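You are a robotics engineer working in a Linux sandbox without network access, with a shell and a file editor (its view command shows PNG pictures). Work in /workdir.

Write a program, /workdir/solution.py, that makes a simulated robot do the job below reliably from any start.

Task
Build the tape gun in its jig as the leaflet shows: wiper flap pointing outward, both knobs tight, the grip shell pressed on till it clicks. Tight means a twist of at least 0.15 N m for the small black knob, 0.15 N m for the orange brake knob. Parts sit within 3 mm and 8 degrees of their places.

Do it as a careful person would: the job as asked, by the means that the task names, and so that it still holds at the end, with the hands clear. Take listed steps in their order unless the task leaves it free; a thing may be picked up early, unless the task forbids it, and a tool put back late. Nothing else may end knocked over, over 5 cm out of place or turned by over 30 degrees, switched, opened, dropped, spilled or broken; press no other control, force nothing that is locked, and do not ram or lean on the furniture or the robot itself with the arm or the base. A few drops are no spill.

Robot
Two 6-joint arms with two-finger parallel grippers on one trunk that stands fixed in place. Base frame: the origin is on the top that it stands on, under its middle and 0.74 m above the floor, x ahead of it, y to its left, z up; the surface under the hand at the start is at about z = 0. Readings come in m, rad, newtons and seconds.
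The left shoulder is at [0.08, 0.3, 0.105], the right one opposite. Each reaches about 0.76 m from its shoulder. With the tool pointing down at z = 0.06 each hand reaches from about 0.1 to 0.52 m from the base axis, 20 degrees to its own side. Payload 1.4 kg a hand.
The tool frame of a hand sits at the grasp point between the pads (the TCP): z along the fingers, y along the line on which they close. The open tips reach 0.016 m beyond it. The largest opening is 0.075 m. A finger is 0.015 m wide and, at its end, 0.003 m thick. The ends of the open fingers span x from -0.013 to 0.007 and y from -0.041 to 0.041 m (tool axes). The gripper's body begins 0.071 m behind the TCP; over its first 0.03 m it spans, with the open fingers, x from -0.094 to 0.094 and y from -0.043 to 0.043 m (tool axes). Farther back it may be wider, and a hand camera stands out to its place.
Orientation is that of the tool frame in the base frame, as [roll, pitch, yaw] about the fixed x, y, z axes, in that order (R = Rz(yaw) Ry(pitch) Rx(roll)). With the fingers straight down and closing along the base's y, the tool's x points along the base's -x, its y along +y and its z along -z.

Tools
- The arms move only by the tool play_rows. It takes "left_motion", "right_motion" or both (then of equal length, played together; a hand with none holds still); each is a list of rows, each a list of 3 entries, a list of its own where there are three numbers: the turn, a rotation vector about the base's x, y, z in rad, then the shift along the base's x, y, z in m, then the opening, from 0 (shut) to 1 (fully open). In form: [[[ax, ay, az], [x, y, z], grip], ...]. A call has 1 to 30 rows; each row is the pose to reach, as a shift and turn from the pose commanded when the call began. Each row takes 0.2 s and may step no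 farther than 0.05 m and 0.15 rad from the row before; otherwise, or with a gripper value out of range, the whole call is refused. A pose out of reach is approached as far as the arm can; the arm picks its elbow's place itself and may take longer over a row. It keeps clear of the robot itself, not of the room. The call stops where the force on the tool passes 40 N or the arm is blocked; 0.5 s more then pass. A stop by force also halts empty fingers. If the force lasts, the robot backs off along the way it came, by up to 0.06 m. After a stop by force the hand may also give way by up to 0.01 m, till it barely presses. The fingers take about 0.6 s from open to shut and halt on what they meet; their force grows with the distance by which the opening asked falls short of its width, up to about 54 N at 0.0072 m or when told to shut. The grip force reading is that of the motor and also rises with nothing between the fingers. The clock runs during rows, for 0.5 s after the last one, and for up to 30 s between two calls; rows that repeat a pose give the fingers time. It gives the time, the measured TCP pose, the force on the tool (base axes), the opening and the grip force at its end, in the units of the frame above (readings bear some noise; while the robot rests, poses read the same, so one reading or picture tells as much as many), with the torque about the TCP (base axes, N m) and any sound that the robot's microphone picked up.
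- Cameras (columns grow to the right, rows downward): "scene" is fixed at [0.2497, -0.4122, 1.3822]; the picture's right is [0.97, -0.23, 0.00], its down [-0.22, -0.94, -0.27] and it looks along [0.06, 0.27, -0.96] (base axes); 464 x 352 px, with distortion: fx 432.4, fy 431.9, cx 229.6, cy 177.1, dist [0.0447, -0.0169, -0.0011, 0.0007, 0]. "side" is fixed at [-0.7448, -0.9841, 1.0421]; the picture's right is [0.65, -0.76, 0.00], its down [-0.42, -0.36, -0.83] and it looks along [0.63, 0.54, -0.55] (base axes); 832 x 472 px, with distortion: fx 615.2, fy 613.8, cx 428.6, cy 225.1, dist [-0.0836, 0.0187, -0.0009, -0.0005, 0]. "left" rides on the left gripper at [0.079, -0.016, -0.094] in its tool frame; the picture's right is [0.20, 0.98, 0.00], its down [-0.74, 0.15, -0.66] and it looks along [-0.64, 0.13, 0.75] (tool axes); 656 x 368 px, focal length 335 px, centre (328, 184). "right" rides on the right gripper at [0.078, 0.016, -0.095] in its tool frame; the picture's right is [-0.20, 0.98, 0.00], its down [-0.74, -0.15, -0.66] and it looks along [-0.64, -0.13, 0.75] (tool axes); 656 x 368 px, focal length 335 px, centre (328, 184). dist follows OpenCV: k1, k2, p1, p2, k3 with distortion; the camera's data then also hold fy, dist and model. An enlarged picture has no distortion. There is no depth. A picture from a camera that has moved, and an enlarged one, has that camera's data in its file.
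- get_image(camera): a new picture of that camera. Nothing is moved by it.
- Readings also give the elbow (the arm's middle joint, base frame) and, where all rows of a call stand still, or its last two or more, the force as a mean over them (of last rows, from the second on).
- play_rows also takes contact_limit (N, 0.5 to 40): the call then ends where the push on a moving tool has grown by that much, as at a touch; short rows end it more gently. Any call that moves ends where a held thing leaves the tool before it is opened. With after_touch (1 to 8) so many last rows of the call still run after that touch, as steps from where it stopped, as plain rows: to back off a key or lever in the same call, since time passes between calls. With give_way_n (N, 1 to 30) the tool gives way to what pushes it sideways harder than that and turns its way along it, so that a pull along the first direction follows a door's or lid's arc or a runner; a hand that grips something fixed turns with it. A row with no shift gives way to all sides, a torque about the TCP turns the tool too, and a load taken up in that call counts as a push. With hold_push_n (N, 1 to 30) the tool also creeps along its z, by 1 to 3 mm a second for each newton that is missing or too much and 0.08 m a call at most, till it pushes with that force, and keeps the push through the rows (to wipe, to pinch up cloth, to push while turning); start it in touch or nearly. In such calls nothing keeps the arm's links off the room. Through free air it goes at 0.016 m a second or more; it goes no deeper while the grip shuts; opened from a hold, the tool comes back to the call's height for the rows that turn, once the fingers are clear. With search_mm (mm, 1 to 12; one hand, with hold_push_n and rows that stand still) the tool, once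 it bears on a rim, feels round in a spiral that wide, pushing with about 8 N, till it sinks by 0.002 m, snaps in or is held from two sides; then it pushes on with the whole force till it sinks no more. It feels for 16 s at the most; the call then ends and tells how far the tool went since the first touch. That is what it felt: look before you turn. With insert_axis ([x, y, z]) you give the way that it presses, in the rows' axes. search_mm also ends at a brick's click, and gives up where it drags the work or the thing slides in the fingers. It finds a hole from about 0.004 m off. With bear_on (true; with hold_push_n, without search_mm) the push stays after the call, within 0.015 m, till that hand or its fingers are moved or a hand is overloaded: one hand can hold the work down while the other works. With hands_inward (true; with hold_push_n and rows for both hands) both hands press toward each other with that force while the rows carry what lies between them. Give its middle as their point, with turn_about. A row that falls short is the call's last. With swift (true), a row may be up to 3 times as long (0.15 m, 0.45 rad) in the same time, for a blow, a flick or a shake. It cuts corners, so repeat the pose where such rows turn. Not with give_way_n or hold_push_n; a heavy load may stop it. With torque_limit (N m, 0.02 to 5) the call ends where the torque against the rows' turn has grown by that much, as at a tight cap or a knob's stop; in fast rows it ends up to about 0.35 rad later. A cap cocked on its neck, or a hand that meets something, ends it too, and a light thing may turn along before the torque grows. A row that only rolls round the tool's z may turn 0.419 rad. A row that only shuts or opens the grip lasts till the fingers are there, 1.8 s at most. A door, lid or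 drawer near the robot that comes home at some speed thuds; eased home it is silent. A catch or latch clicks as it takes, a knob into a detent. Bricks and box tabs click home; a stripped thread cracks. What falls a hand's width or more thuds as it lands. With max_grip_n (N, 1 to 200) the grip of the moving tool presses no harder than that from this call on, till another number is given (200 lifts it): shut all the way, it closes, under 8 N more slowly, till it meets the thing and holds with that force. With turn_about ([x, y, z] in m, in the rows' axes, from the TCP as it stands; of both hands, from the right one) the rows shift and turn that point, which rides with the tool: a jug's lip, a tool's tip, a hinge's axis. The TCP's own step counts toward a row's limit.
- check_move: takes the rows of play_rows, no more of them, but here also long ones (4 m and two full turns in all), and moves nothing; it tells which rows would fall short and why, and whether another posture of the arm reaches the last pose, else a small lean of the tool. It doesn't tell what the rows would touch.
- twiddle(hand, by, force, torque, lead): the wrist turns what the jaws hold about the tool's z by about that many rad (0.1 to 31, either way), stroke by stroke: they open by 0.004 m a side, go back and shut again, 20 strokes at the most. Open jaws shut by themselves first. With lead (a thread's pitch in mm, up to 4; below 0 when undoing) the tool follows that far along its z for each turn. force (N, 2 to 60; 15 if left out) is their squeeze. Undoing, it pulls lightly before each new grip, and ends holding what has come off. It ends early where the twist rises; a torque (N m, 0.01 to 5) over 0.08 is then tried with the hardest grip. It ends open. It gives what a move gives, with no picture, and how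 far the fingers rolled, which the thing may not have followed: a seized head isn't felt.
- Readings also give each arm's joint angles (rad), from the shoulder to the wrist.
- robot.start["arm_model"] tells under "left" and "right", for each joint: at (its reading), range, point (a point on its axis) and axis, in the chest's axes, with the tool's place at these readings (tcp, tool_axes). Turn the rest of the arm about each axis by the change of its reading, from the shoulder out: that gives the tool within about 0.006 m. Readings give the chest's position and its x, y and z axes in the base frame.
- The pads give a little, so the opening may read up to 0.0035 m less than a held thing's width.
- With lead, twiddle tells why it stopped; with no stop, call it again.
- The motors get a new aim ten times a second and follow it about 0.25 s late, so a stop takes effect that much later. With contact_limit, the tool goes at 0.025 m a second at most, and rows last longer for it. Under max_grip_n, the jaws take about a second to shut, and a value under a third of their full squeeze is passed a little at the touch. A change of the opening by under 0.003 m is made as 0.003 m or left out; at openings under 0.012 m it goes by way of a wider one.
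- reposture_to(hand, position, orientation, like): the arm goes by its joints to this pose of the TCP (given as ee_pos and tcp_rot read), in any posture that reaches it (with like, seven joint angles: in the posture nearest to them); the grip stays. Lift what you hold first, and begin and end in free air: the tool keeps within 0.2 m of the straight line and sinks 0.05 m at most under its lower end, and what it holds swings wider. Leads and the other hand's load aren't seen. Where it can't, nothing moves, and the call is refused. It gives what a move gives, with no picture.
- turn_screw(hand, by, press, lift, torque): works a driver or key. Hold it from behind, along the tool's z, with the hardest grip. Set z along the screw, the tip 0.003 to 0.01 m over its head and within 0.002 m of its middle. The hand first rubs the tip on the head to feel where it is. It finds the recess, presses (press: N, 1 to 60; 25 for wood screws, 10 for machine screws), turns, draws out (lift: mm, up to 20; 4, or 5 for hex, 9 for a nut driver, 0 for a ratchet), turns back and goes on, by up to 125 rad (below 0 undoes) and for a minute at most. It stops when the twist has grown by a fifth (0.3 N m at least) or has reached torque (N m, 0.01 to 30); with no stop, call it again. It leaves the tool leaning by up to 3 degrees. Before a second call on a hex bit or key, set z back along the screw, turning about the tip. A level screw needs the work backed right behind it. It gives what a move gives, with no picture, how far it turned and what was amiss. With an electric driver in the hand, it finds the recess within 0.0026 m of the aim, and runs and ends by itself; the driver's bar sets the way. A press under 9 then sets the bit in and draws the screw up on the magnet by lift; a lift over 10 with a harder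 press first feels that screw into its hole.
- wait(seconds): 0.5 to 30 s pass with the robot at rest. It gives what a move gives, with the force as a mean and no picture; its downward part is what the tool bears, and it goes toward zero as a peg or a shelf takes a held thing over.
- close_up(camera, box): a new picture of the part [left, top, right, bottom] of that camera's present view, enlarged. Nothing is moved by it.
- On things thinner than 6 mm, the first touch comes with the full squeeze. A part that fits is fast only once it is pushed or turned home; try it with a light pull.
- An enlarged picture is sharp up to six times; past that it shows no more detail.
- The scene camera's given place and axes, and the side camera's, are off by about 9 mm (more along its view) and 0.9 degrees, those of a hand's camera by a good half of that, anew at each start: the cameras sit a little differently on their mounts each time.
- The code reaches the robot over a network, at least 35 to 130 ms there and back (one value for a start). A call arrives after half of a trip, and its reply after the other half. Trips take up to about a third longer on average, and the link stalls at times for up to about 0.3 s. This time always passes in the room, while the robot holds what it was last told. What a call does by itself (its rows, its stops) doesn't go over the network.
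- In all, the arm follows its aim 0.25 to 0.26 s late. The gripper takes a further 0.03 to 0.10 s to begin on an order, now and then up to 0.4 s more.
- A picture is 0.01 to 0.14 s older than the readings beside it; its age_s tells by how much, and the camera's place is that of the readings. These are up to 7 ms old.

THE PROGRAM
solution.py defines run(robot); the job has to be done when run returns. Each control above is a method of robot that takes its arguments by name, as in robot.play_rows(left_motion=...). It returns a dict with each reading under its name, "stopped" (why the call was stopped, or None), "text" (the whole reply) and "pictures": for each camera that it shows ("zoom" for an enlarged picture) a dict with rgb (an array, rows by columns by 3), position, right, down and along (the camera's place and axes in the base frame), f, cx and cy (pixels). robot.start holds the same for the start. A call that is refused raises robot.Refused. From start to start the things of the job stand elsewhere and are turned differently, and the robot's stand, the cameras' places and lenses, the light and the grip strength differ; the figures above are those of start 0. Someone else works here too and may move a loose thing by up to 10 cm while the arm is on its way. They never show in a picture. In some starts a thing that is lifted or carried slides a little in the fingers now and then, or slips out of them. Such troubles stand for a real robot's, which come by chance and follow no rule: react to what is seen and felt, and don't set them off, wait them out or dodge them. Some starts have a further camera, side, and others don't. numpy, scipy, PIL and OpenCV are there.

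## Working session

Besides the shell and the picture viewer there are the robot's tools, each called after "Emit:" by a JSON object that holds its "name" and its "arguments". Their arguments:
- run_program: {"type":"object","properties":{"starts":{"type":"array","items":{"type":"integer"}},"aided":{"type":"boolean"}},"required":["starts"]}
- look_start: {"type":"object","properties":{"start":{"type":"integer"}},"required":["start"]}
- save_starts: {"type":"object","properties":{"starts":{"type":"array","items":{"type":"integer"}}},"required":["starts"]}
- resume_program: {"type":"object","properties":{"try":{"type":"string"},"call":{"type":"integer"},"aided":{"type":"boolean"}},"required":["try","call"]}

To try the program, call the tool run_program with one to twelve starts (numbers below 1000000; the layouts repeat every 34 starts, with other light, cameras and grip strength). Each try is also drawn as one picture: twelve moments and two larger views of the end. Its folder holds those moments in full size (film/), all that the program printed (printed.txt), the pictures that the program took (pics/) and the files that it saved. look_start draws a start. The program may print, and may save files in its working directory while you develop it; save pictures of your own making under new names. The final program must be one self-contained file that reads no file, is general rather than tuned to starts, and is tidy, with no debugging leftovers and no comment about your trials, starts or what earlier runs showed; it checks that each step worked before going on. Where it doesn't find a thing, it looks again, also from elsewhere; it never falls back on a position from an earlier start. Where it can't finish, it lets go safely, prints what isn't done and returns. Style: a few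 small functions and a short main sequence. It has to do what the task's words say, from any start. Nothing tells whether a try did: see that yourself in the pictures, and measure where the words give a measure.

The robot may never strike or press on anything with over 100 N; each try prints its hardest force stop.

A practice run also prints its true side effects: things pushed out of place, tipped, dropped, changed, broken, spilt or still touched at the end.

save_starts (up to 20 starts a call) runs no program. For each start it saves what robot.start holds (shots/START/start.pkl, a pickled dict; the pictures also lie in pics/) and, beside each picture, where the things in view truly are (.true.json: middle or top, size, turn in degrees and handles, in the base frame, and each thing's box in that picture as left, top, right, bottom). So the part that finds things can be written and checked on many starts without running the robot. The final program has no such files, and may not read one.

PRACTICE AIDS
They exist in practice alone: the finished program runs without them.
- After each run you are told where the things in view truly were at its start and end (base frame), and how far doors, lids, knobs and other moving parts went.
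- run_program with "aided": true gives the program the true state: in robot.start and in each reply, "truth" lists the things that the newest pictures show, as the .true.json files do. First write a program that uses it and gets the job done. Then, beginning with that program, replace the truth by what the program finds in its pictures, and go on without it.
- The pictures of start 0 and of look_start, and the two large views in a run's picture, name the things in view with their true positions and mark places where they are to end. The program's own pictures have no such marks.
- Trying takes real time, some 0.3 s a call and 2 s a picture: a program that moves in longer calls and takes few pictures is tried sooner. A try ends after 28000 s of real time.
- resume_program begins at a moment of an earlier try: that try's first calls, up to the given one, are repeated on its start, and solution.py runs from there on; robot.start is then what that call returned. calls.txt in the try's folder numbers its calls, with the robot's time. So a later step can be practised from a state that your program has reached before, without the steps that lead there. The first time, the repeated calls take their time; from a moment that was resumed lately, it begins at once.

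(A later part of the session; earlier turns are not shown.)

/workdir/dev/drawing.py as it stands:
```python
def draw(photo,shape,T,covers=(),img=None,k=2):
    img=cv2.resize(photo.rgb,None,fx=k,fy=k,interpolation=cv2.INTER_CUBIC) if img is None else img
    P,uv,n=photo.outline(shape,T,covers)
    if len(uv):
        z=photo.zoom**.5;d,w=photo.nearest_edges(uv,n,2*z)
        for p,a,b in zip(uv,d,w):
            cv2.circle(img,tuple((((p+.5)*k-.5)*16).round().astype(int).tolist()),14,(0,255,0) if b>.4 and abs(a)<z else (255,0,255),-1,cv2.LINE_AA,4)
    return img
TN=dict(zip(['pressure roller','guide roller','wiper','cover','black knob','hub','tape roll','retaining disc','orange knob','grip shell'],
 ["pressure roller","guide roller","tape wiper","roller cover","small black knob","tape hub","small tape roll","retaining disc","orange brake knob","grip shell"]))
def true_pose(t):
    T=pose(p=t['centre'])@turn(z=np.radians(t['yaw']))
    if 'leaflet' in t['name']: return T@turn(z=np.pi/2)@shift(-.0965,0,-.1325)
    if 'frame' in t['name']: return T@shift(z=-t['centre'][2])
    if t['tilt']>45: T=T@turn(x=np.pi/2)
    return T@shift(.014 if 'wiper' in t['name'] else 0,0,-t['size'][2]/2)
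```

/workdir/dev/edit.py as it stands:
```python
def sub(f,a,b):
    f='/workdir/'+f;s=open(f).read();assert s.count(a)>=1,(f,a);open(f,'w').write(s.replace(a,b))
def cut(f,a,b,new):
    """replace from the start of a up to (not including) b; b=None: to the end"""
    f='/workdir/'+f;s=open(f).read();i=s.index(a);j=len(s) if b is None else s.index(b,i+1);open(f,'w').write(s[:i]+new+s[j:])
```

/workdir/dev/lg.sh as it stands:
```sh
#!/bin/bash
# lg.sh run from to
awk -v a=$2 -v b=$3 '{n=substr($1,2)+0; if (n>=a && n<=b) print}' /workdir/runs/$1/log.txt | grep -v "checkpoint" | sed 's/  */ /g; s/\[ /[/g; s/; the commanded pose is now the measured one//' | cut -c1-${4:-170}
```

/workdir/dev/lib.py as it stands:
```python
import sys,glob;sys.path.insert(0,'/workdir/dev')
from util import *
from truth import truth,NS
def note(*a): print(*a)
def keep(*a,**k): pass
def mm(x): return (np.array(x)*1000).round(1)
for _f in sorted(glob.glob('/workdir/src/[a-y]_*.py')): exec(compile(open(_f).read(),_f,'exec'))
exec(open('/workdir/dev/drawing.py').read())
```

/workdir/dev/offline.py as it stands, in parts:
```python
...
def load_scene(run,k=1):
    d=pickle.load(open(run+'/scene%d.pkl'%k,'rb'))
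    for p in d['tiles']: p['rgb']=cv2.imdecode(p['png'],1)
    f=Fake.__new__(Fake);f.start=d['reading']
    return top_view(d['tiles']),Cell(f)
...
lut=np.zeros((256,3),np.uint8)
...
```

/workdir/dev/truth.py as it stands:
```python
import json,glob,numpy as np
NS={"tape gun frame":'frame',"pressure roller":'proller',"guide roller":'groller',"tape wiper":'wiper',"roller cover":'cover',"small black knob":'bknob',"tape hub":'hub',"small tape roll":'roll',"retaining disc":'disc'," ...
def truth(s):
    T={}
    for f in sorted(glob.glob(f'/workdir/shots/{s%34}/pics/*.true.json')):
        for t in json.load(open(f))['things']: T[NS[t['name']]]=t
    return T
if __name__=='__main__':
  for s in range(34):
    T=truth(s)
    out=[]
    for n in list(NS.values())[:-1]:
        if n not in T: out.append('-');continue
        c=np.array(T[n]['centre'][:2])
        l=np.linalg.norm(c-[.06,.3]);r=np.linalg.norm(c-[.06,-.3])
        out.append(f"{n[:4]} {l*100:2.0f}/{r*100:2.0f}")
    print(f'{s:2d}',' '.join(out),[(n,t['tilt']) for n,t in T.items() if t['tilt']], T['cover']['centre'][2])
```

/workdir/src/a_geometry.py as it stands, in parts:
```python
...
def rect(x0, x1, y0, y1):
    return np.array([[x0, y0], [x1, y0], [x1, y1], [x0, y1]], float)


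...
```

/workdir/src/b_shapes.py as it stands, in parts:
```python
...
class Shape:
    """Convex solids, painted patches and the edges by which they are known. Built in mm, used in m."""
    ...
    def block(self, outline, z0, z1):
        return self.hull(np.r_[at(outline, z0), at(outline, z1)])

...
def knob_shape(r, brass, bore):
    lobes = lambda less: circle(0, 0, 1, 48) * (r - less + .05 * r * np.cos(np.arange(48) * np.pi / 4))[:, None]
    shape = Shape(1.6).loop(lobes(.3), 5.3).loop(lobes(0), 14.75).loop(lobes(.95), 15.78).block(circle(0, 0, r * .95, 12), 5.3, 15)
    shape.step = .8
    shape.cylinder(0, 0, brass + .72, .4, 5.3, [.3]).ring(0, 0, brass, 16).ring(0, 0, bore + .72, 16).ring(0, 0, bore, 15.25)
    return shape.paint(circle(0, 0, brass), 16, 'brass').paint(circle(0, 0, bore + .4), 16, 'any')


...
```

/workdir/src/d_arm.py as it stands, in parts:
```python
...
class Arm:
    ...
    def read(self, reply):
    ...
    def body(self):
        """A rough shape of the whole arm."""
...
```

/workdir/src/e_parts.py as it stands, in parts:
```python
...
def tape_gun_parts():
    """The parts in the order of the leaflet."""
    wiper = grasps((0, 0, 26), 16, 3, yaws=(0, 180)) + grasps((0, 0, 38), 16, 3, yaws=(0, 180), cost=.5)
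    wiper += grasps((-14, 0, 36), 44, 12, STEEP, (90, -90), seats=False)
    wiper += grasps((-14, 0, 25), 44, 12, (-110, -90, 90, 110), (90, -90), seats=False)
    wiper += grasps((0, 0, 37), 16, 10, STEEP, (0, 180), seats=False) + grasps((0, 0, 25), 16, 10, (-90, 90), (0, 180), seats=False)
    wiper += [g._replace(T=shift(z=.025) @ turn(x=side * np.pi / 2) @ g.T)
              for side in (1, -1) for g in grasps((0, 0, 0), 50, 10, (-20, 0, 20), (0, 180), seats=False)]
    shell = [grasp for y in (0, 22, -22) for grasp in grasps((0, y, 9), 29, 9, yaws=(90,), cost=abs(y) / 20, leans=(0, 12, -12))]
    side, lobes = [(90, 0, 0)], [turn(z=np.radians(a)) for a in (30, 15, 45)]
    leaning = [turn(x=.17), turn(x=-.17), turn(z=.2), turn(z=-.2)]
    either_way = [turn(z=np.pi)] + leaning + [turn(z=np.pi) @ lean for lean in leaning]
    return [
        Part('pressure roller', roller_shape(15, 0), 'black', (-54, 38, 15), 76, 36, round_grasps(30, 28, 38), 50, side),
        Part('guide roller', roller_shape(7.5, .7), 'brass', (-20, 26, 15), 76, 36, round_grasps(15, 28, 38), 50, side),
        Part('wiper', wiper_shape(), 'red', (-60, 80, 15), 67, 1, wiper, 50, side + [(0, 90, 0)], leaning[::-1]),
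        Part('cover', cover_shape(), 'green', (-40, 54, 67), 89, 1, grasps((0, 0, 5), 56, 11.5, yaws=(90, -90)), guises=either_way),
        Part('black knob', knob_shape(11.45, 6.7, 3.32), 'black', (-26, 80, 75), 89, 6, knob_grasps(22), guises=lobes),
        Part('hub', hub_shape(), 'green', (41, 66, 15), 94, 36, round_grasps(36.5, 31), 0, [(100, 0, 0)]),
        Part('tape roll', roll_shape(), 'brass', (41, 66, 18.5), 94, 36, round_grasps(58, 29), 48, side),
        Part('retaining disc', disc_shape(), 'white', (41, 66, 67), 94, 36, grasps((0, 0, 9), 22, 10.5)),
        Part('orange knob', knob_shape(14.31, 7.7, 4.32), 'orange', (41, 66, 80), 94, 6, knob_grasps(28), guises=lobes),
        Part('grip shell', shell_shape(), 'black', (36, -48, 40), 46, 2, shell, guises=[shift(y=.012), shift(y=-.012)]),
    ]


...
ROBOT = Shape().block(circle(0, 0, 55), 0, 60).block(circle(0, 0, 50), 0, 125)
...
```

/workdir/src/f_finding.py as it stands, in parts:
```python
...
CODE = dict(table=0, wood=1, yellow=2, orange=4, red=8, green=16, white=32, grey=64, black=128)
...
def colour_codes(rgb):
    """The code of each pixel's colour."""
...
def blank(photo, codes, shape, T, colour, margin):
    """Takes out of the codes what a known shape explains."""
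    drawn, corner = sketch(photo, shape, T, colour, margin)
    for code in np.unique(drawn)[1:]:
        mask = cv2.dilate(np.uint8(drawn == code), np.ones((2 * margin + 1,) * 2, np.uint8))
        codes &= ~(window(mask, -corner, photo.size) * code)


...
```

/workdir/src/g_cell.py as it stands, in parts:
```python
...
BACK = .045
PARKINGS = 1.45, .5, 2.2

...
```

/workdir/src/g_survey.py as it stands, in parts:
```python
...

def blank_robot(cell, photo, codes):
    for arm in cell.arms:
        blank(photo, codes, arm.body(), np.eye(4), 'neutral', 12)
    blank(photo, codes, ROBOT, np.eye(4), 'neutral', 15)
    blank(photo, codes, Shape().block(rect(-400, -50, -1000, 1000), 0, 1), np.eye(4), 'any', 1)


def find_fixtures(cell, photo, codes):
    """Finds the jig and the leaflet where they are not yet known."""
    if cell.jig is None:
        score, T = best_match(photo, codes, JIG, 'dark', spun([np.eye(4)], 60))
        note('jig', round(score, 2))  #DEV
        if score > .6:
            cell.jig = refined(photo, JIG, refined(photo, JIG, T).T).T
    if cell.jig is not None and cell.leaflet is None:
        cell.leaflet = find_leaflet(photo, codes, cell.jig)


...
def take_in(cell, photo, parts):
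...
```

```bash
cd /workdir && cat dev/harness.py dev/refit.py; dev/lg.sh 030_start120 0 140 | head -40; python3 -c "
import cv2
" 
```

```text
# ---------------------------------------------------------------- dev harness
import json as _json, pickle as _pickle, os as _os, sys as _sys, time as _time, traceback as _tb
np.set_printoptions(precision=4, suppress=True, linewidth=170)
_sys.path.insert(0, '/workdir/dev')
from truth import NS
exec(open('/workdir/dev/drawing.py').read())
_log = open('log.txt', 'w'); _state = dict(n=0, k=0, truth={}, t0=_time.time())
def note(*a): print('[%d]' % _state['n'], *a, file=_log, flush=True)
def keep(tag, photo, shape, found, covers=(), **kw):
    _state['k'] += 1
    note('   fit', _state['k'], tag, 'share %.2f n %d' % (found.share, found.count), *['%s %s' % (k, (np.array(v) * 1000).round(1)) for k, v in kw.items()])
    _os.makedirs('fits', exist_ok=True)
    _pickle.dump(dict(tag=tag, png=cv2.imencode('.png', photo.rgb)[1], f=photo.f, centre=photo.centre, zoom=photo.zoom, T=found.T, share=found.share, covers=[(c.solids, T, g) for c, T, g in covers], kw=kw), open('fits/%03d.pkl' % _state['k'], 'wb'))
    cv2.imwrite('fits/%03d.jpg' % _state['k'], draw(photo, shape, found.T, covers, k=1.5)[::-1, ::-1, ::-1])
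class Logged:
    def __init__(s, robot):
        s.r = robot; s.start = robot.start; s.Refused = robot.Refused; s.f = open('log.jsonl', 'w'); s.w('start', {}, robot.start)
    def w(s, name, kw, r):
        for t in r.get('truth', []): _state['truth'][t['name']] = t
        d = {k: v for k, v in r.items() if k not in ('pictures', 'arm_model')}
        _state['last'] = d
        if 'left_opening' in d: _state['reading'] = d
        s.f.write(_json.dumps({'n': _state['n'], 'call': name, 'kw': kw, 'r': d}, default=lambda o: o.tolist() if hasattr(o, 'tolist') else str(o)) + '\n'); s.f.flush()
    def __getattr__(s, name):
        def f(**kw):
            _state['n'] += 1
            r = getattr(s.r, name)(**kw); s.w(name, kw, r); return r
        return f
def _start():
    return _os.getcwd().split('start')[-1].split('_')[0]
def checkpoint(cell, tag):
    d = dict(n=_state['n'], arms=[{k: v for k, v in a.__dict__.items() if k not in ('robot', 'load')} for a in cell.arms],
             loads=[a.load and (a.load[0].name,) + tuple(a.load[1:]) for a in cell.arms],
             parts=[(p.T, p.seated) for p in cell.parts], cell={k: v for k, v in cell.__dict__.items() if k not in ('robot', 'arms', 'parts', 'failed', 'trying')}, extra=[(p.origin, p.missed_at) for p in cell.parts], failed=[(a.hand, T) for a, T in cell.failed])
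    _pickle.dump(d, open('ck_%s.pkl' % tag.replace(' ', '_'), 'wb')); note('checkpoint', tag, 'real %.0f' % (_time.time() - _state['t0']))
def restore(cell, path):
    d = _pickle.load(open(path, 'rb')); _state['n'] = d['n']; cell.__dict__.update(d['cell'])
    cell.failed = [(cell.arms[h == 'right'], T) for h, T in d.get('failed', [])]
    for p, e in zip(cell.parts, d.get('extra', [])): p.origin, p.missed_at = e
    for p, (T, s) in zip(cell.parts, d['parts']): p.T, p.seated = T, s
    for a, v, l in zip(cell.arms, d['arms'], d['loads']):
        a.rests = 0; a.parked = False; a.__dict__.update(v); a.load = l and Load([p for p in cell.parts if p.name == l[0]][0], *l[1:])
def from_truth(cell):
    from truth import truth
    T = truth(int(_start()))
    cell.jig = true_pose(T['frame']); cell.leaflet = true_pose(T['leaflet']) if 'leaflet' in T else None
    for p in cell.parts: p.T = true_pose(T[NS[TN[p.name]]])
def mm(x): return (np.array(x) * 1000).round(1)
def truth_of(part, cell):
    t = _state['truth'].get(TN[part.name])
    if t is None: return ''
    f = _state['truth'].get('tape gun frame')
    return 'true %s yaw %s tilt %s' % (mm((inv(true_pose(f)) @ true_pose(t) - part.seat)[:3, 3]), t['yaw'], t['tilt']) if f else ''
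def said(r): return [l for l in r['text'].split('\n') if not l.startswith(('left_', 'right_', 'chest'))]
def keep_scene(pictures):
    _state['scenes'] = _state.get('scenes', 0) + 1
    ps = [dict({k: v for k, v in p.items() if k != 'rgb'}, png=cv2.imencode('.png', p['rgb'])[1]) for p in pictures]
    _pickle.dump(dict(tiles=ps, last=_state['last'], reading=_state.get('reading')), open('scene%d.pkl' % _state['scenes'], 'wb'))
RESUME = None
def resumed(cell, todo):
    if not RESUME: return todo
    restore(cell, RESUME)
    for a in cell.arms: a.read(cell.robot.start) if a.hand + '_opening' in cell.robot.start else None
    k = sum(p.seated for p in cell.parts)
    return todo[k if 'ck_on' not in RESUME else k - 1:]
"""refit.py pattern [ids...]: re-run measure_load / measure_part on saved pictures"""
exec(open('/workdir/dev/offline.py').read())
import time
P={p.name:p for p in tape_gun_parts()};ims=[];kept={}
def keep(tag,zoom,shape,found,covers,**kw): kept.update(found=found,kw=kw)
class A:
    def close_up(s,photo,pts): return s.d['zoomed']
    def mount(s): return inv(s.d['view'])
    def fingers(s): return s.d['covers'][0]
    def camera(s): return s.cam
    def covers(s,*a): return s.d['covers']
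a=A();ids=sys.argv[2:];rng=np.random.default_rng(0)
for pat in sorted({sys.argv[1]+'_start'+i.split(':')[0] for i in ids}):
  for d in replays(pat):
    if d['id'] not in ids and d['id'].split(':')[0] not in ids: continue
    part=P[d['part']];a.d=d;t=time.time()
    if d['tag']=='held':
        a.load=Load(part,d['held'],0)
        try: measure_load(a,d['photo'])
        except Trouble: pass
        x=mm(kept['kw']['d']).round().astype(int),mm(d['kw']['d']).round().astype(int)
    else:
        z=np.array(d['kw']['z']);W=np.eye(4) if z[2]>.9 else turn(x=np.pi/2);a.cam=W@inv(d['T'])
        measure_part(a,a,part,d['photo'],shift(*-np.array(d['kw']['d'])*[0,0,1])@shift(*rng.normal(size=3)*[.003,.003,0])@W)
        x=mm(untwist(inv(d['T'])@kept['found'].T)).round().astype(int),''
    f=kept['found']
    if d['id'] in ids or f.share<.68 or distance(f.T,d['T'])>.002: print(d['id'],d['tag'][:4],d['part'],'%.2f -> %.2f n %d'%(d['share'],f.share,f.count),*x,'moved %.1f'%(1000*distance(f.T,d['T'])),'%.1fs'%(time.time()-t),flush=True)
    if d['id'] in ids:
        im=np.ascontiguousarray(cv2.resize(draw(d['zoomed'],part.shape,f.T,d['covers'],k=1.5)[::-1,::-1][:,140:845],(470,366),interpolation=cv2.INTER_AREA));cv2.putText(im,d['id'],(4,16),0,.5,(255,255,0),1);ims.append(im)
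if ims: sheet(ims,'/workdir/view/a.png',3)
[4] mount left 0.93 [-0.1 1.2 2.5 -1.6 3. -3.6]
[8] mount right 0.9 [3.3 0.8 1.4 -2.3 5.8 10.2]
[18] jig 0.95
[18] leaflet 425
[18] found tape roll 1.0 [420.7 -163.9 -0. ] 1.0
[18] found retaining disc 0.99 [122.7 -26.8 -0. ] 1.0
[18] found hub 0.97 [402.6 35.4 0. ] 1.0
[18] found orange knob 0.95 [316.5 24.9 -0. ] 1.0
[18] found cover 0.9 [402.7 457.1 15. ] 1.0
[18] found wiper 0.9 [352.3 533.8 -0. ] 1.0
[18] found grip shell 0.81 [173.1 86.2 0. ] 1.0
[18] found black knob 0.75 [190.4 307.9 0. ] 1.0
[18] found guide roller 0.99 [486.3 552.5 -0. ] 1.0
[45] fit 1 jig share 0.80 n 908 d [-5. 12.5 5.6]
[47] fit 2 jig share 0.82 n 940 d [1.3 -0.7 -0.3]
[49] fit 3 jig share 0.84 n 1063 d [-0.8 -0.7 0.5]
[51] fit 4 jig share 0.83 n 1097 d [0.7 0.6 0.4]
[53] fit 5 jig share 0.84 n 1002 d [0.2 0.1 0.1]
[55] fit 6 jig share 0.78 n 803 d [0.2 0.1 0.6]
[57] fit 7 jig share 0.82 n 891 d [-0.1 -0.3 0.2]
[59] fit 8 jig share 0.78 n 837 d [-0.2 -0.2 0.2]
[61] fit 9 jig share 0.76 n 869 d [0.2 0. -0.1]
[63] fit 10 jig share 0.74 n 855 d [0.4 -0.6 -0.3]
[67] fit 11 jig share 0.76 n 989 d [-1.5 13.6 8.9]
[69] fit 12 jig share 0.71 n 838 d [-1.2 1.2 -0.7]
[71] fit 13 jig share 0.69 n 993 d [-1.2 0.3 -2.1]
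[73] fit 14 jig share 0.78 n 897 d [-1.1 -1. 0.2]
[75] fit 15 jig share 0.74 n 825 d [1.1 -1.4 0.3]
[77] fit 16 jig share 0.80 n 942 d [-1.4 2. 0.1]
[79] fit 17 jig share 0.76 n 1058 d [0.1 0.1 -0.4]
[81] fit 18 jig share 0.71 n 978 d [0.1 -0.5 -0.2]
[83] fit 19 jig share 0.70 n 1017 d [0.7 -0. 0.5]
[85] fit 20 jig share 0.69 n 917 d [0.5 -0.1 -0.2]
[97] found hub 0.98 [340.9 76.9 0. ] 1.0
[121] TROUBLE the pressure roller is nowhere to be seen
```

```bash
cd /workdir && cat > /tmp/a.py <<'E'
exec(open('/workdir/dev/offline.py').read())
ims=[]
for k in (1,2,3):
    photo,cell=load_scene('runs/030_start120',k)
    codes=colour_codes(photo.rgb);blank_robot(cell,photo,codes)
    a=photo.rgb[500:1000,150:700];b=lut[codes][500:1000,150:700]
    ims.append(np.vstack([a,b]))
cv2.imwrite('view/a.png',np.hstack(ims)[...,::-1])
E
python3 /tmp/a.py
```

```text
(no output)
```

View /workdir/view/a.png

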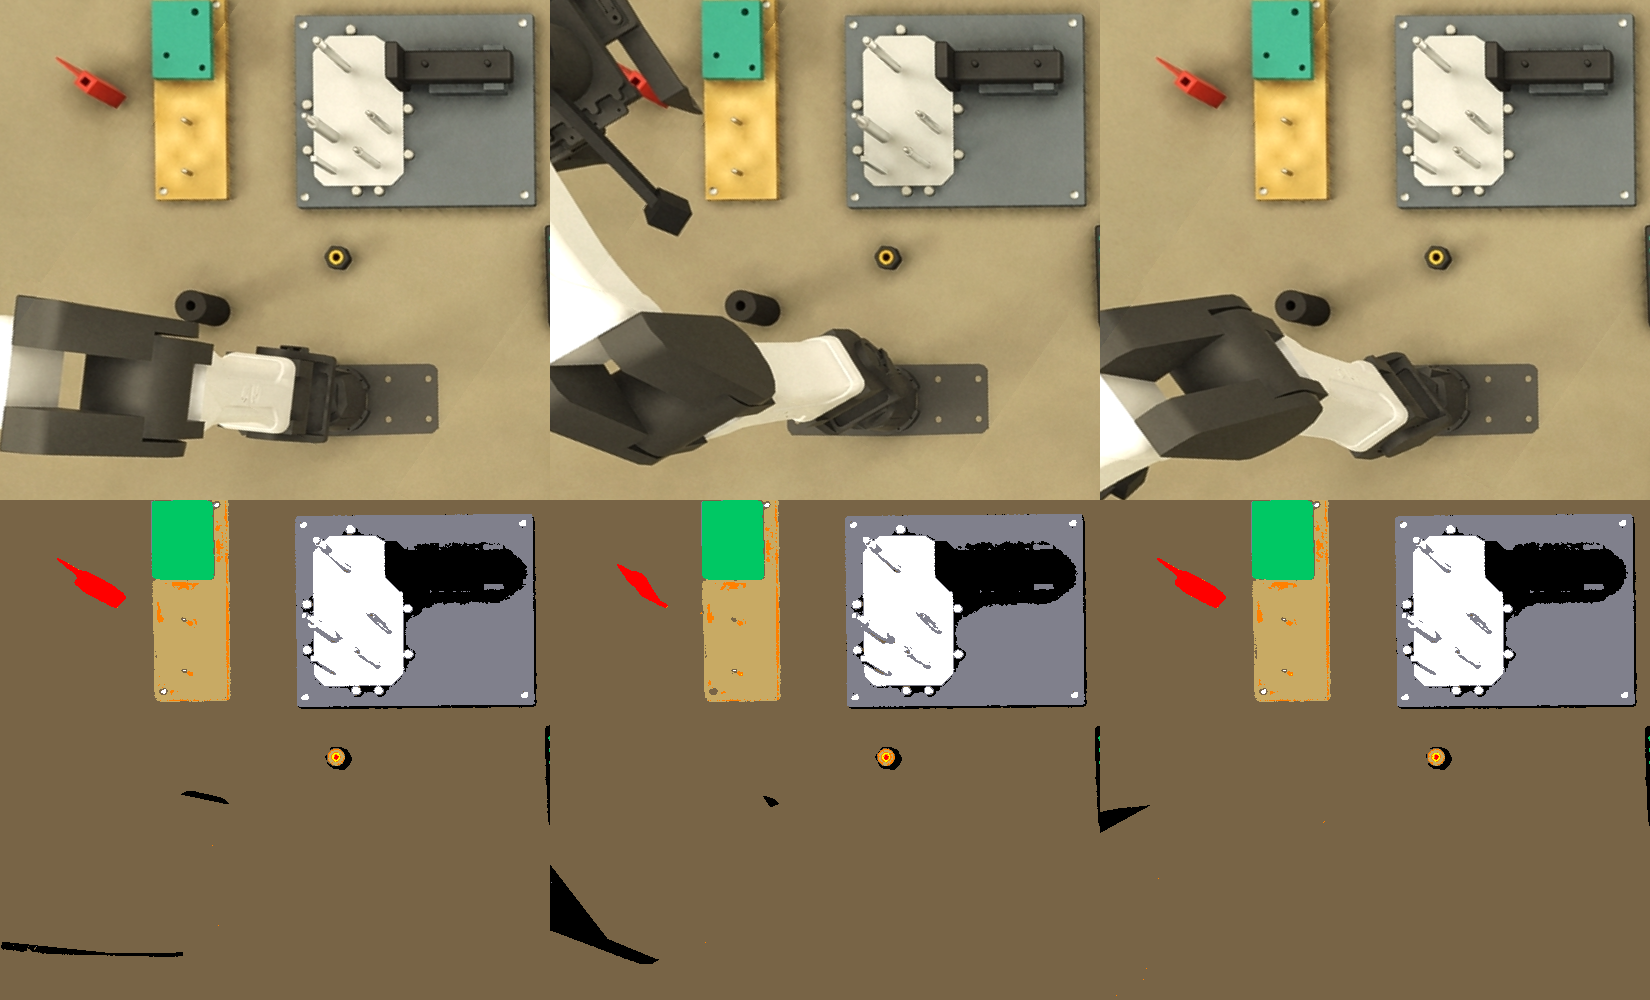

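```bash
cd /workdir && cat > /tmp/e.py <<'E'
import sys;sys.path.insert(0,'dev')
from edit import *
cut('src/g_survey.py','def blank_robot','def find_fixtures','''def blank_robot(cell, photo, codes):
    """Takes out the large blobs where the robot stands; small ones close by may be parts."""
    rest = codes.copy()
    for shape in [arm.body() for arm in cell.arms] + [ROBOT]:
        blank(photo, rest, shape, np.eye(4), 'neutral', 14)
    _, labels, stats, _ = cv2.connectedComponentsWithStats(np.uint8(codes & CODE['neutral'] > 0))
    np.copyto(codes, rest, where=stats[labels, cv2.CC_STAT_AREA] > 4500)
    blank(photo, codes, Shape().block(rect(-400, -50, -1000, 1000), 0, 1), np.eye(4), 'any', 1)


''')
sub('src/g_cell.py','PARKINGS = 1.45, .5, 2.2','PARKINGS = 1.45, .5, 2.2, -.3')
E
cat dev/edit.py; python3 /tmp/e.py; sed -n 38,56p src/g_survey.py; cat dev/t.py; cat dev/lib.py
```

```text
def sub(f,a,b):
    f='/workdir/'+f;s=open(f).read();assert s.count(a)>=1,(f,a);open(f,'w').write(s.replace(a,b))
def cut(f,a,b,new):
    """replace from the start of a up to (not including) b; b=None: to the end"""
    f='/workdir/'+f;s=open(f).read();i=s.index(a);j=len(s) if b is None else s.index(b,i+1);open(f,'w').write(s[:i]+new+s[j:])
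    return best[1] if best[0] > 300 else None


def blank_robot(cell, photo, codes):
    """Takes out the large blobs where the robot stands; small ones close by may be parts."""
    rest = codes.copy()
    for shape in [arm.body() for arm in cell.arms] + [ROBOT]:
        blank(photo, rest, shape, np.eye(4), 'neutral', 14)
    _, labels, stats, _ = cv2.connectedComponentsWithStats(np.uint8(codes & CODE['neutral'] > 0))
    np.copyto(codes, rest, where=stats[labels, cv2.CC_STAT_AREA] > 4500)
    blank(photo, codes, Shape().block(rect(-400, -50, -1000, 1000), 0, 1), np.eye(4), 'any', 1)


def find_fixtures(cell, photo, codes):
    """Finds the jig and the leaflet where they are not yet known."""
    if cell.jig is None:
        score, T = best_match(photo, codes, JIG, 'dark', spun([np.eye(4)], 60))
        note('jig', round(score, 2))  #DEV
        if score > .6:
exec(open('/workdir/dev/offline.py').read())
import time
ims=[];sc={}
def note(*a):
    if a[0]=='found': sc[a[1]]=a[2]
    else: sc[a[0]]=a[1]
for run in (sys.argv[1:] or sorted(glob.glob('runs/025*'))):
    st=int(run.split('start')[1].strip('/'));sc={}
    ph,cell=load_scene(run);t=time.time();codes=colour_codes(ph.rgb)
    blank_robot(cell,ph,codes);find_fixtures(cell,ph,codes);blank_fixtures(cell,ph,codes,cell.parts);t1=time.time()
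    find_parts(cell,ph,codes,cell.parts)
    tr=fake_cell(st)
    f=lambda A,B: None if A is None or B is None else (untwist(inv(A)@B)[[0,1,5]]*1000).round()
    print(st,'%.2f'%sc['jig'],sc.get('leaflet'),f(None if tr.leaflet is None else inv(tr.jig)@tr.leaflet,None if cell.leaflet is None else inv(cell.jig)@cell.leaflet),'%.0f %.0f s'%(t1-t,time.time()-t1),end=' | ')
    for p,q in zip(cell.parts,tr.parts):
        if p.T is None: print(p.name,'MISSING',end='; ');continue
        d=np.linalg.norm(apply(inv(cell.jig),p.middle())-apply(inv(tr.jig),q.middle()))*1000
        a=min(angle(inv(cell.jig)@p.T@s,inv(tr.jig)@q.T) for s in p.turns)
        print('%.2f %.0f%s'%(sc[p.name],d,' %s %.0f°'%(p.name,np.degrees(a)) if a>.14 and 'knob' not in p.name else ''),end='; ')
    print('left:',[(p.name[:9],round(float(s),2)) for p in cell.parts for s in [best_match(ph,codes,p.shape,p.colour,p.lies)[0]] if s>.35])
import sys,glob;sys.path.insert(0,'/workdir/dev')
from util import *
from truth import truth,NS
def note(*a): print(*a)
def keep(*a,**k): pass
def mm(x): return (np.array(x)*1000).round(1)
for _f in sorted(glob.glob('/workdir/src/[a-y]_*.py')): exec(compile(open(_f).read(),_f,'exec'))
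exec(open('/workdir/dev/drawing.py').read())
```

```bash
cd /workdir && (python3 dev/t.py runs/030_start1{05,06,08,11,14,15} > /tmp/t1.txt 2>&1 & python3 dev/t.py runs/030_start1{18,19,20,22,25,33} > /tmp/t2.txt 2>&1; wait); cat /tmp/t1.txt /tmp/t2.txt
cat > /tmp/a.py <<'E'
exec(open('/workdir/dev/offline.py').read())
for k in (1,2,3,4):
    photo,cell=load_scene('runs/030_start120',k)
    take_in(cell,photo,cell.parts[:1]); print(k,cell.parts[0].T is not None)
E
python3 /tmp/a.py
```

```text
105 0.85 428 None 5 2 s | 0.94 2; 0.99 2; 0.96 2; 0.97 2; 0.82 1; 0.99 1; 0.99 4; 0.96 3; 0.95 1; 0.65 3; left: []
106 0.93 421 [ 3.  2. -0.] 11 2 s | 0.89 2; 1.00 3; 0.88 1; 0.90 1; 0.70 1; 0.95 1; 0.69 1; 0.93 1; 0.95 2; 0.88 3; left: []
108 0.92 423 [  3.   3. -10.] 4 3 s | 0.91 2; 0.99 1; 0.85 0; 0.90 2; 0.85 2; 0.97 1; 0.99 1; retaining disc MISSING; 0.88 1; 0.90 1; left: [('pressure ', 0.62), ('retaining', 0.43)]
111 0.95 423 [4. 0. 0.] 8 2 s | 0.95 1; 1.00 1; 0.88 1; 0.96 1; 0.88 0; 0.98 1; 0.99 0; 0.98 1; 0.90 0; 0.83 1; left: []
114 0.88 309 [-2.  6.  8.] 7 2 s | 0.89 7; 1.00 8; 0.92 5; 0.90 4; 0.86 4; 0.95 7; 1.00 4; 0.93 8; 0.95 4; 0.89 4; left: []
115 0.78 427 [ 4. -2. -3.] 4 3 s | 0.91 1; 0.98 1; 0.88 2 wiper 12°; 0.90 1; 0.78 1; 0.97 1; 0.91 1; 0.99 3; 0.90 2; 0.81 2; left: [('pressure ', 0.73)]
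118 0.93 413 [-0.  2. -3.] 3 3 s | 0.91 2; 1.00 2; 0.79 2 wiper 11°; 0.93 2; 0.81 1; 0.96 2; 1.00 3; 0.96 2; 0.95 2; 0.81 4; left: [('pressure ', 0.64)]
119 0.89 416 [-2.  1. 18.] 5 2 s | 0.90 5; 1.00 6; 0.92 6; 0.90 5; 0.78 8; 0.96 5; 0.99 4; 0.95 2; 0.96 6; 0.84 4; left: []
120 0.95 425 None 10 3 s | pressure roller MISSING; 0.99 4; 0.90 2; 0.90 3; 0.75 1; 0.97 1; 1.00 2; 0.99 1; 0.95 0; 0.81 2; left: [('pressure ', 0.45)]
122 0.94 422 [ 0.  2. -5.] 7 2 s | 0.95 0; 0.99 1; 0.88 0; 0.91 1; 0.83 1; 0.97 1; 1.00 2; 0.97 1; 0.93 1; 0.89 2; left: [('pressure ', 0.76), ('grip shel', 0.43)]
125 0.94 428 [ 7. -0.  5.] 3 3 s | 0.94 1; 1.00 1; 0.91 3; 0.92 2; 0.85 3; 0.98 1; 0.97 3; 0.95 2; orange knob MISSING; 0.75 5; left: [('pressure ', 0.56), ('guide rol', 0.57), ('black kno', 0.4), ('orange kn', 0.53)]
133 0.93 426 [3. 1. 5.] 3 3 s | 0.95 1; 0.98 2; 0.97 1; 0.90 2; 0.75 2; 0.98 2; 0.99 3; 0.99 4; 0.91 3; 0.77 1; left: [('pressure ', 0.57)]
jig 0.95
leaflet 425
1 False
jig 0.94
leaflet 426
found pressure roller 0.91 [138.6 433.7  -0. ] 1.0
2 True
jig 0.95
leaflet 425
found pressure roller 0.91 [138.6 433.7  -0. ] 1.0
3 True
jig 0.93
leaflet 425
4 False
```

```bash
cd /workdir && cat > /tmp/a.py <<'E'
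exec(open('/workdir/dev/offline.py').read())
ims=[]
for st in (122,115,125):
    photo,cell=load_scene('runs/030_start%d'%st,1)
    codes=colour_codes(photo.rgb);blank_robot(cell,photo,codes)
    ims.append(cv2.resize(np.hstack([photo.rgb[300:1050,100:1500],lut[codes][300:1050,100:1500]]),None,fx=.5,fy=.5,interpolation=cv2.INTER_AREA))
cv2.imwrite('view/a.png',np.vstack(ims)[...,::-1])
E
python3 /tmp/a.py; grep -h "found orange\|found retaining\|found tape" runs/030_start1{25,08,06}/log.txt | head -12
```

```text
[18] found tape roll 0.97 [ 560.9 -149.2   -0. ] 1.0
[18] found retaining disc 0.95 [ 297.1 -338.7    0. ] 1.0
[30] found orange knob 0.85 [ 311.  -206.8   -0. ] 1.0
[18] found tape roll 0.99 [ 316.7 -464.1   -0. ] 1.0
[18] found orange knob 0.88 [340.5  12.3  -0. ] 1.0
[42] found retaining disc 0.96 [ 225.8 -399.1   -0. ] 1.0
[18] found orange knob 0.95 [ 400.6 -417.7   -0. ] 1.0
[18] found retaining disc 0.93 [ 434.  -307.5   -0. ] 1.0
[18] found tape roll 0.69 [ 172.7 -337.    -0. ] 1.0
```

View /workdir/view/a.png

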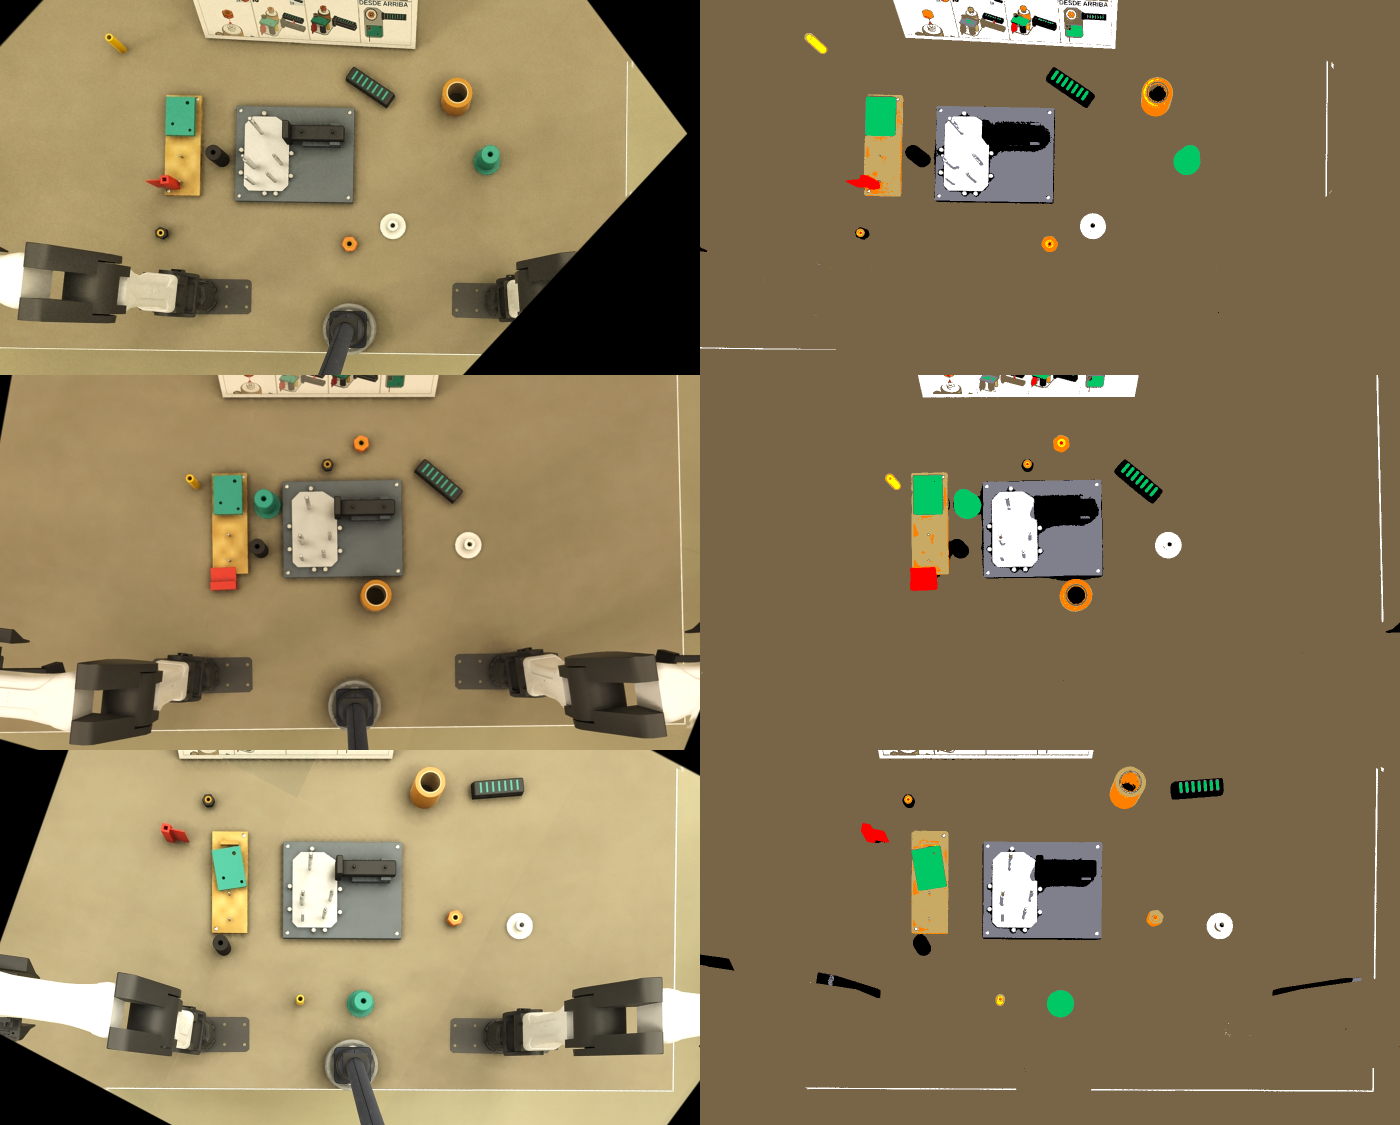

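```bash
cd /workdir && python3 - <<'E'
import sys;sys.path.insert(0,'dev')
from edit import *
sub('src/e_parts.py',"knob_shape(14.31, 7.7, 4.32), 'orange'","knob_shape(14.31, 7.7, 4.32), 'brass'")
E
ls -d runs/025_* runs/029_* runs/030_* | while read r; do [ -f $r/scene1.pkl ] && echo $r; done > /tmp/rs; wc -l /tmp/rs; (python3 dev/t.py $(sed -n '1~2p' /tmp/rs) > /tmp/t1.txt 2>&1 & python3 dev/t.py $(sed -n '2~2p' /tmp/rs) > /tmp/t2.txt 2>&1; wait); cat /tmp/t1.txt /tmp/t2.txt | sed 's/\[[^(]*\] [0-9]* [0-9]* s |/|/' | cut -c1-200
```

```text
28 /tmp/rs
35 0.93 422 | 0.94 1; 1.00 2; 0.91 1; 0.90 2; 0.85 1; 0.97 1; 1.00 3; 0.95 1; 0.95 1; 0.74 3; left: []
38 0.93 423 | 0.95 0; 1.00 1; 0.87 0; 0.89 1; 0.82 1; 0.99 0; 0.79 1; 0.92 1; 0.91 0; 0.91 1; left: []
47 0.84 426 | 0.94 0; 0.99 2; 0.90 1 wiper 12°; 0.91 1; 0.83 1; 0.98 1; 0.94 1; 0.96 2; 0.90 2; 0.75 1; left: []
52 0.95 423 None 10 2 s | 0.64 779; 0.98 2; 0.89 1; 0.90 2; 0.76 0; 0.97 1; 1.00 1; 0.99 1; 0.93 0; 0.79 3; left: []
62 0.92 424 | 0.93 1; 0.99 1; 0.94 0; 0.91 1; 0.84 1; 0.98 1; 0.99 2; 0.98 1; 0.93 1; 0.88 1; left: [('pressure ', 0.8)]
68 0.88 414 | 0.89 9; 1.00 7; 0.92 7; 0.90 3; 0.85 4; 0.94 5; 0.98 4; 0.93 7; 0.96 5; 0.83 3; left: [('pressure ', 0.44), ('black kno', 0.43)]
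74 0.91 415 | 0.88 4; 0.99 4; 0.86 2; 0.89 3; 0.74 4; 0.95 4; 0.99 4; 0.96 5; 0.92 2; 0.89 3; left: []
81 0.80 427 | 0.91 1; 1.00 3; 0.88 2 wiper 11°; 0.91 2; 0.75 1; 0.98 1; 0.92 2; 0.99 2; 0.92 2; 0.75 1; left: []
105 0.85 428 None 4 3 s | 0.94 2; 0.99 2; 0.96 2; 0.97 2; 0.82 1; 0.99 1; 0.99 4; 0.96 3; 0.91 1; 0.65 3; left: []
108 0.92 423 | 0.91 2; 0.99 1; 0.85 0; 0.90 2; 0.85 2; 0.97 1; 0.99 1; retaining disc MISSING; 0.90 1; 0.90 1; left: [('pressure ', 0.62), ('retaining', 0.43)]
114 0.88 309 | 0.89 7; 1.00 8; 0.92 5; 0.90 4; 0.86 4; 0.95 7; 1.00 4; 0.93 8; 0.96 4; 0.89 4; left: []
118 0.93 413 | 0.91 2; 1.00 2; 0.79 2 wiper 11°; 0.93 2; 0.81 1; 0.96 2; 1.00 3; 0.96 2; 0.93 2; 0.81 4; left: [('pressure ', 0.64)]
120 0.95 425 None 10 3 s | pressure roller MISSING; 0.99 4; 0.90 2; 0.90 3; 0.75 1; 0.97 1; 1.00 2; 0.99 1; 0.94 0; 0.81 2; left: [('pressure ', 0.45)]
125 0.94 428 | 0.94 1; 1.00 1; 0.91 3; 0.92 2; 0.85 3; 0.98 1; 0.97 3; 0.95 2; 0.94 1; 0.75 5; left: [('pressure ', 0.56), ('black kno', 0.4)]
36 0.96 423 None 11 2 s | 0.92 2; 0.99 1; 0.89 1; 0.90 1; 0.81 1; 0.97 1; 0.74 2; 0.99 1; 0.92 1; 0.88 2; left: []
40 0.91 429 | 0.93 2; 0.97 3; 0.82 2; 0.89 4; 0.74 2; 0.99 1; 0.96 5; 0.98 2; 0.86 2; 0.92 5; left: []
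51 0.90 421 | 0.88 2; 1.00 2; 0.92 3; 0.90 2; 0.78 3; 0.96 2; 0.98 1; 0.96 1; 0.96 3; 0.87 1; left: []
54 0.87 426 | 0.90 1; 0.99 2; 0.70 0; 0.91 1; 0.80 1; 0.96 2; 0.99 2; 0.95 2; 0.93 1; 0.86 1; left: []
67 0.79 426 None 8 3 s | 0.96 2; 0.98 1; 0.96 2; 0.93 1; 0.71 0; 0.96 2; 0.96 4; 0.94 4; 0.90 3; 0.82 2; left: []
73 0.82 431 | 0.97 1; 0.97 3; 0.97 5; 0.89 3; 0.78 3; 0.98 4; 0.96 5; 1.00 5; 0.83 2; 0.88 4; left: []
80 0.89 320 | 0.90 7; 1.00 9; 0.90 6; 0.89 3; 0.89 6; 0.97 8; 0.99 6; 0.94 8; 0.95 5; 0.88 8; left: []
85 0.87 428 | 0.95 2; 0.98 3; 0.96 2; 0.89 2; 0.85 4; 0.99 3; 0.99 4; 0.98 3; 0.89 4; 0.88 1; left: []
106 0.93 421 | 0.89 2; 1.00 3; 0.88 1; 0.90 1; 0.70 1; 0.95 1; 0.69 1; 0.93 1; 0.94 2; 0.88 3; left: []
111 0.95 423 | 0.95 1; 1.00 1; 0.88 1; 0.96 1; 0.88 0; 0.98 1; 0.99 0; 0.98 1; 0.92 0; 0.83 1; left: []
115 0.78 427 | 0.91 1; 0.98 1; 0.88 2 wiper 12°; 0.90 1; 0.78 1; 0.97 1; 0.91 1; 0.99 3; 0.90 2; 0.81 2; left: [('pressure ', 0.73)]
119 0.89 416 | 0.90 5; 1.00 6; 0.92 6; 0.90 5; 0.78 8; 0.96 5; 0.99 4; 0.95 2; 0.93 6; 0.84 4; left: []
122 0.94 422 | 0.95 0; 0.99 1; 0.88 0; 0.91 1; 0.83 1; 0.97 1; 1.00 2; 0.97 1; 0.93 1; 0.89 2; left: [('pressure ', 0.76), ('grip shel', 0.43)]
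133 0.93 426 | 0.95 1; 0.98 2; 0.97 1; 0.90 2; 0.75 2; 0.98 2; 0.99 3; 0.99 4; 0.89 3; 0.77 1; left: [('pressure ', 0.57)]
```

```bash
cd /workdir && cat > /tmp/e.py <<'E'
import sys;sys.path.insert(0,'dev')
from edit import *
cut('src/g_survey.py','def blank_robot','def find_fixtures','''def blank_robot(cell, photo, codes):
    """Takes out the blobs where the robot stands, if they are large or run out of the picture; others may be parts."""
    rest = codes.copy()
    for shape in [arm.body() for arm in cell.arms] + [ROBOT]:
        blank(photo, rest, shape, np.eye(4), 'neutral', 30)
    outside = cv2.dilate(np.uint8(~photo.rgb.any(2)), np.ones((11, 11)), borderValue=1)
    _, labels, stats, _ = cv2.connectedComponentsWithStats(np.uint8(codes & CODE['neutral'] > 0) | outside)
    np.copyto(codes, rest, where=stats[labels, cv2.CC_STAT_AREA] > 4500)
    blank(photo, codes, Shape().block(rect(-400, -50, -1000, 1000), 0, 1), np.eye(4), 'any', 1)


''')
E
python3 /tmp/e.py;  (python3 dev/t.py $(sed -n '1~2p' /tmp/rs) > /tmp/t1.txt 2>&1 & python3 dev/t.py $(sed -n '2~2p' /tmp/rs) > /tmp/t2.txt 2>&1; wait); cat /tmp/t1.txt /tmp/t2.txt | sed 's/\[[^(]*\] [0-9]* [0-9]* s |/|/' | cut -c1-200 | grep "MISS\|left: \[(\| [0-9][0-9][0-9]*;\|Error"; cat > /tmp/a.py <<'E'
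exec(open('/workdir/dev/offline.py').read())
for k in (1,2,3,4):
    photo,cell=load_scene('runs/030_start120',k)
    take_in(cell,photo,cell.parts[:1]); print(k,cell.parts[0].T is not None)
E
python3 /tmp/a.py | grep -v "jig\|leaf"; dev/lg.sh 030_start119 560 900 | grep -v "stroke\|fit " | head -30
```

```text
52 0.95 423 None 10 2 s | pressure roller MISSING; 0.98 2; 0.89 1; 0.90 2; 0.76 0; 0.97 1; 1.00 1; 0.99 1; 0.93 0; 0.79 3; left: []
108 0.92 423 | 0.91 2; 0.99 1; 0.85 0; 0.90 2; 0.85 2; 0.97 1; 0.99 1; retaining disc MISSING; 0.90 1; 0.90 1; left: []
120 0.95 425 None 9 2 s | pressure roller MISSING; 0.99 4; 0.90 2; 0.90 3; 0.75 1; 0.97 1; 1.00 2; 0.99 1; 0.94 0; 0.81 2; left: []
1 False
found pressure roller 0.91 [138.6 433.7  -0. ] 1.0
2 True
found pressure roller 0.91 [138.6 433.7  -0. ] 1.0
3 True
4 False
[560] stopped: stopped in row 18 (right hand): the torque grew by the amount asked
[565] stopped: stopped in row 3 (right hand): the torque grew by the amount asked
[569] tight after 38.4 [0.2 -0.5 0.4] 
[581] grip shell right cost 6.5 [0.0984 0.2498 -0.9633] [-0.0016 -0.1736 -0.9848]
[589] jig not seen 0.6952920291978237 31
[590] TROUBLE no grasp takes the grip shell to its place
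[608] jig not seen 0.6664605335909398 27
[609] TROUBLE no grasp takes the grip shell to its place
[627] jig not seen 0.7061240222757128 30
[628] TROUBLE no grasp takes the grip shell to its place
[646] jig not seen 0.6791964574172832 30
[647] TROUBLE no grasp takes the grip shell to its place
[665] jig not seen 0.6223573118033366 33
[666] TROUBLE no grasp takes the grip shell to its place
[684] jig not seen 0.649389586450505 30
[685] TROUBLE no grasp takes the grip shell to its place
[703] jig not seen 0.711239845957228 39
[704] TROUBLE no grasp takes the grip shell to its place
[722] jig not seen 0.6964228492341807 29
[723] TROUBLE no grasp takes the grip shell to its place
[741] jig not seen 0.651342963120081 35
[742] TROUBLE no grasp takes the grip shell to its place
[760] jig not seen 0.6748715253112788 28
[761] TROUBLE no grasp takes the grip shell to its place
```

```bash
cd /workdir && ls runs/030_start119/scene*.pkl | wc -l; cat > /tmp/a.py <<'E'
exec(open('/workdir/dev/offline.py').read())
a,_=load_scene('runs/030_start119',1);b,_=load_scene('runs/030_start119',15)
cv2.imwrite('view/a.png',np.hstack([a.rgb[200:1000,450:1250],b.rgb[200:1000,450:1250]])[...,::-1])
E
python3 /tmp/a.py
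```

```text
20
```

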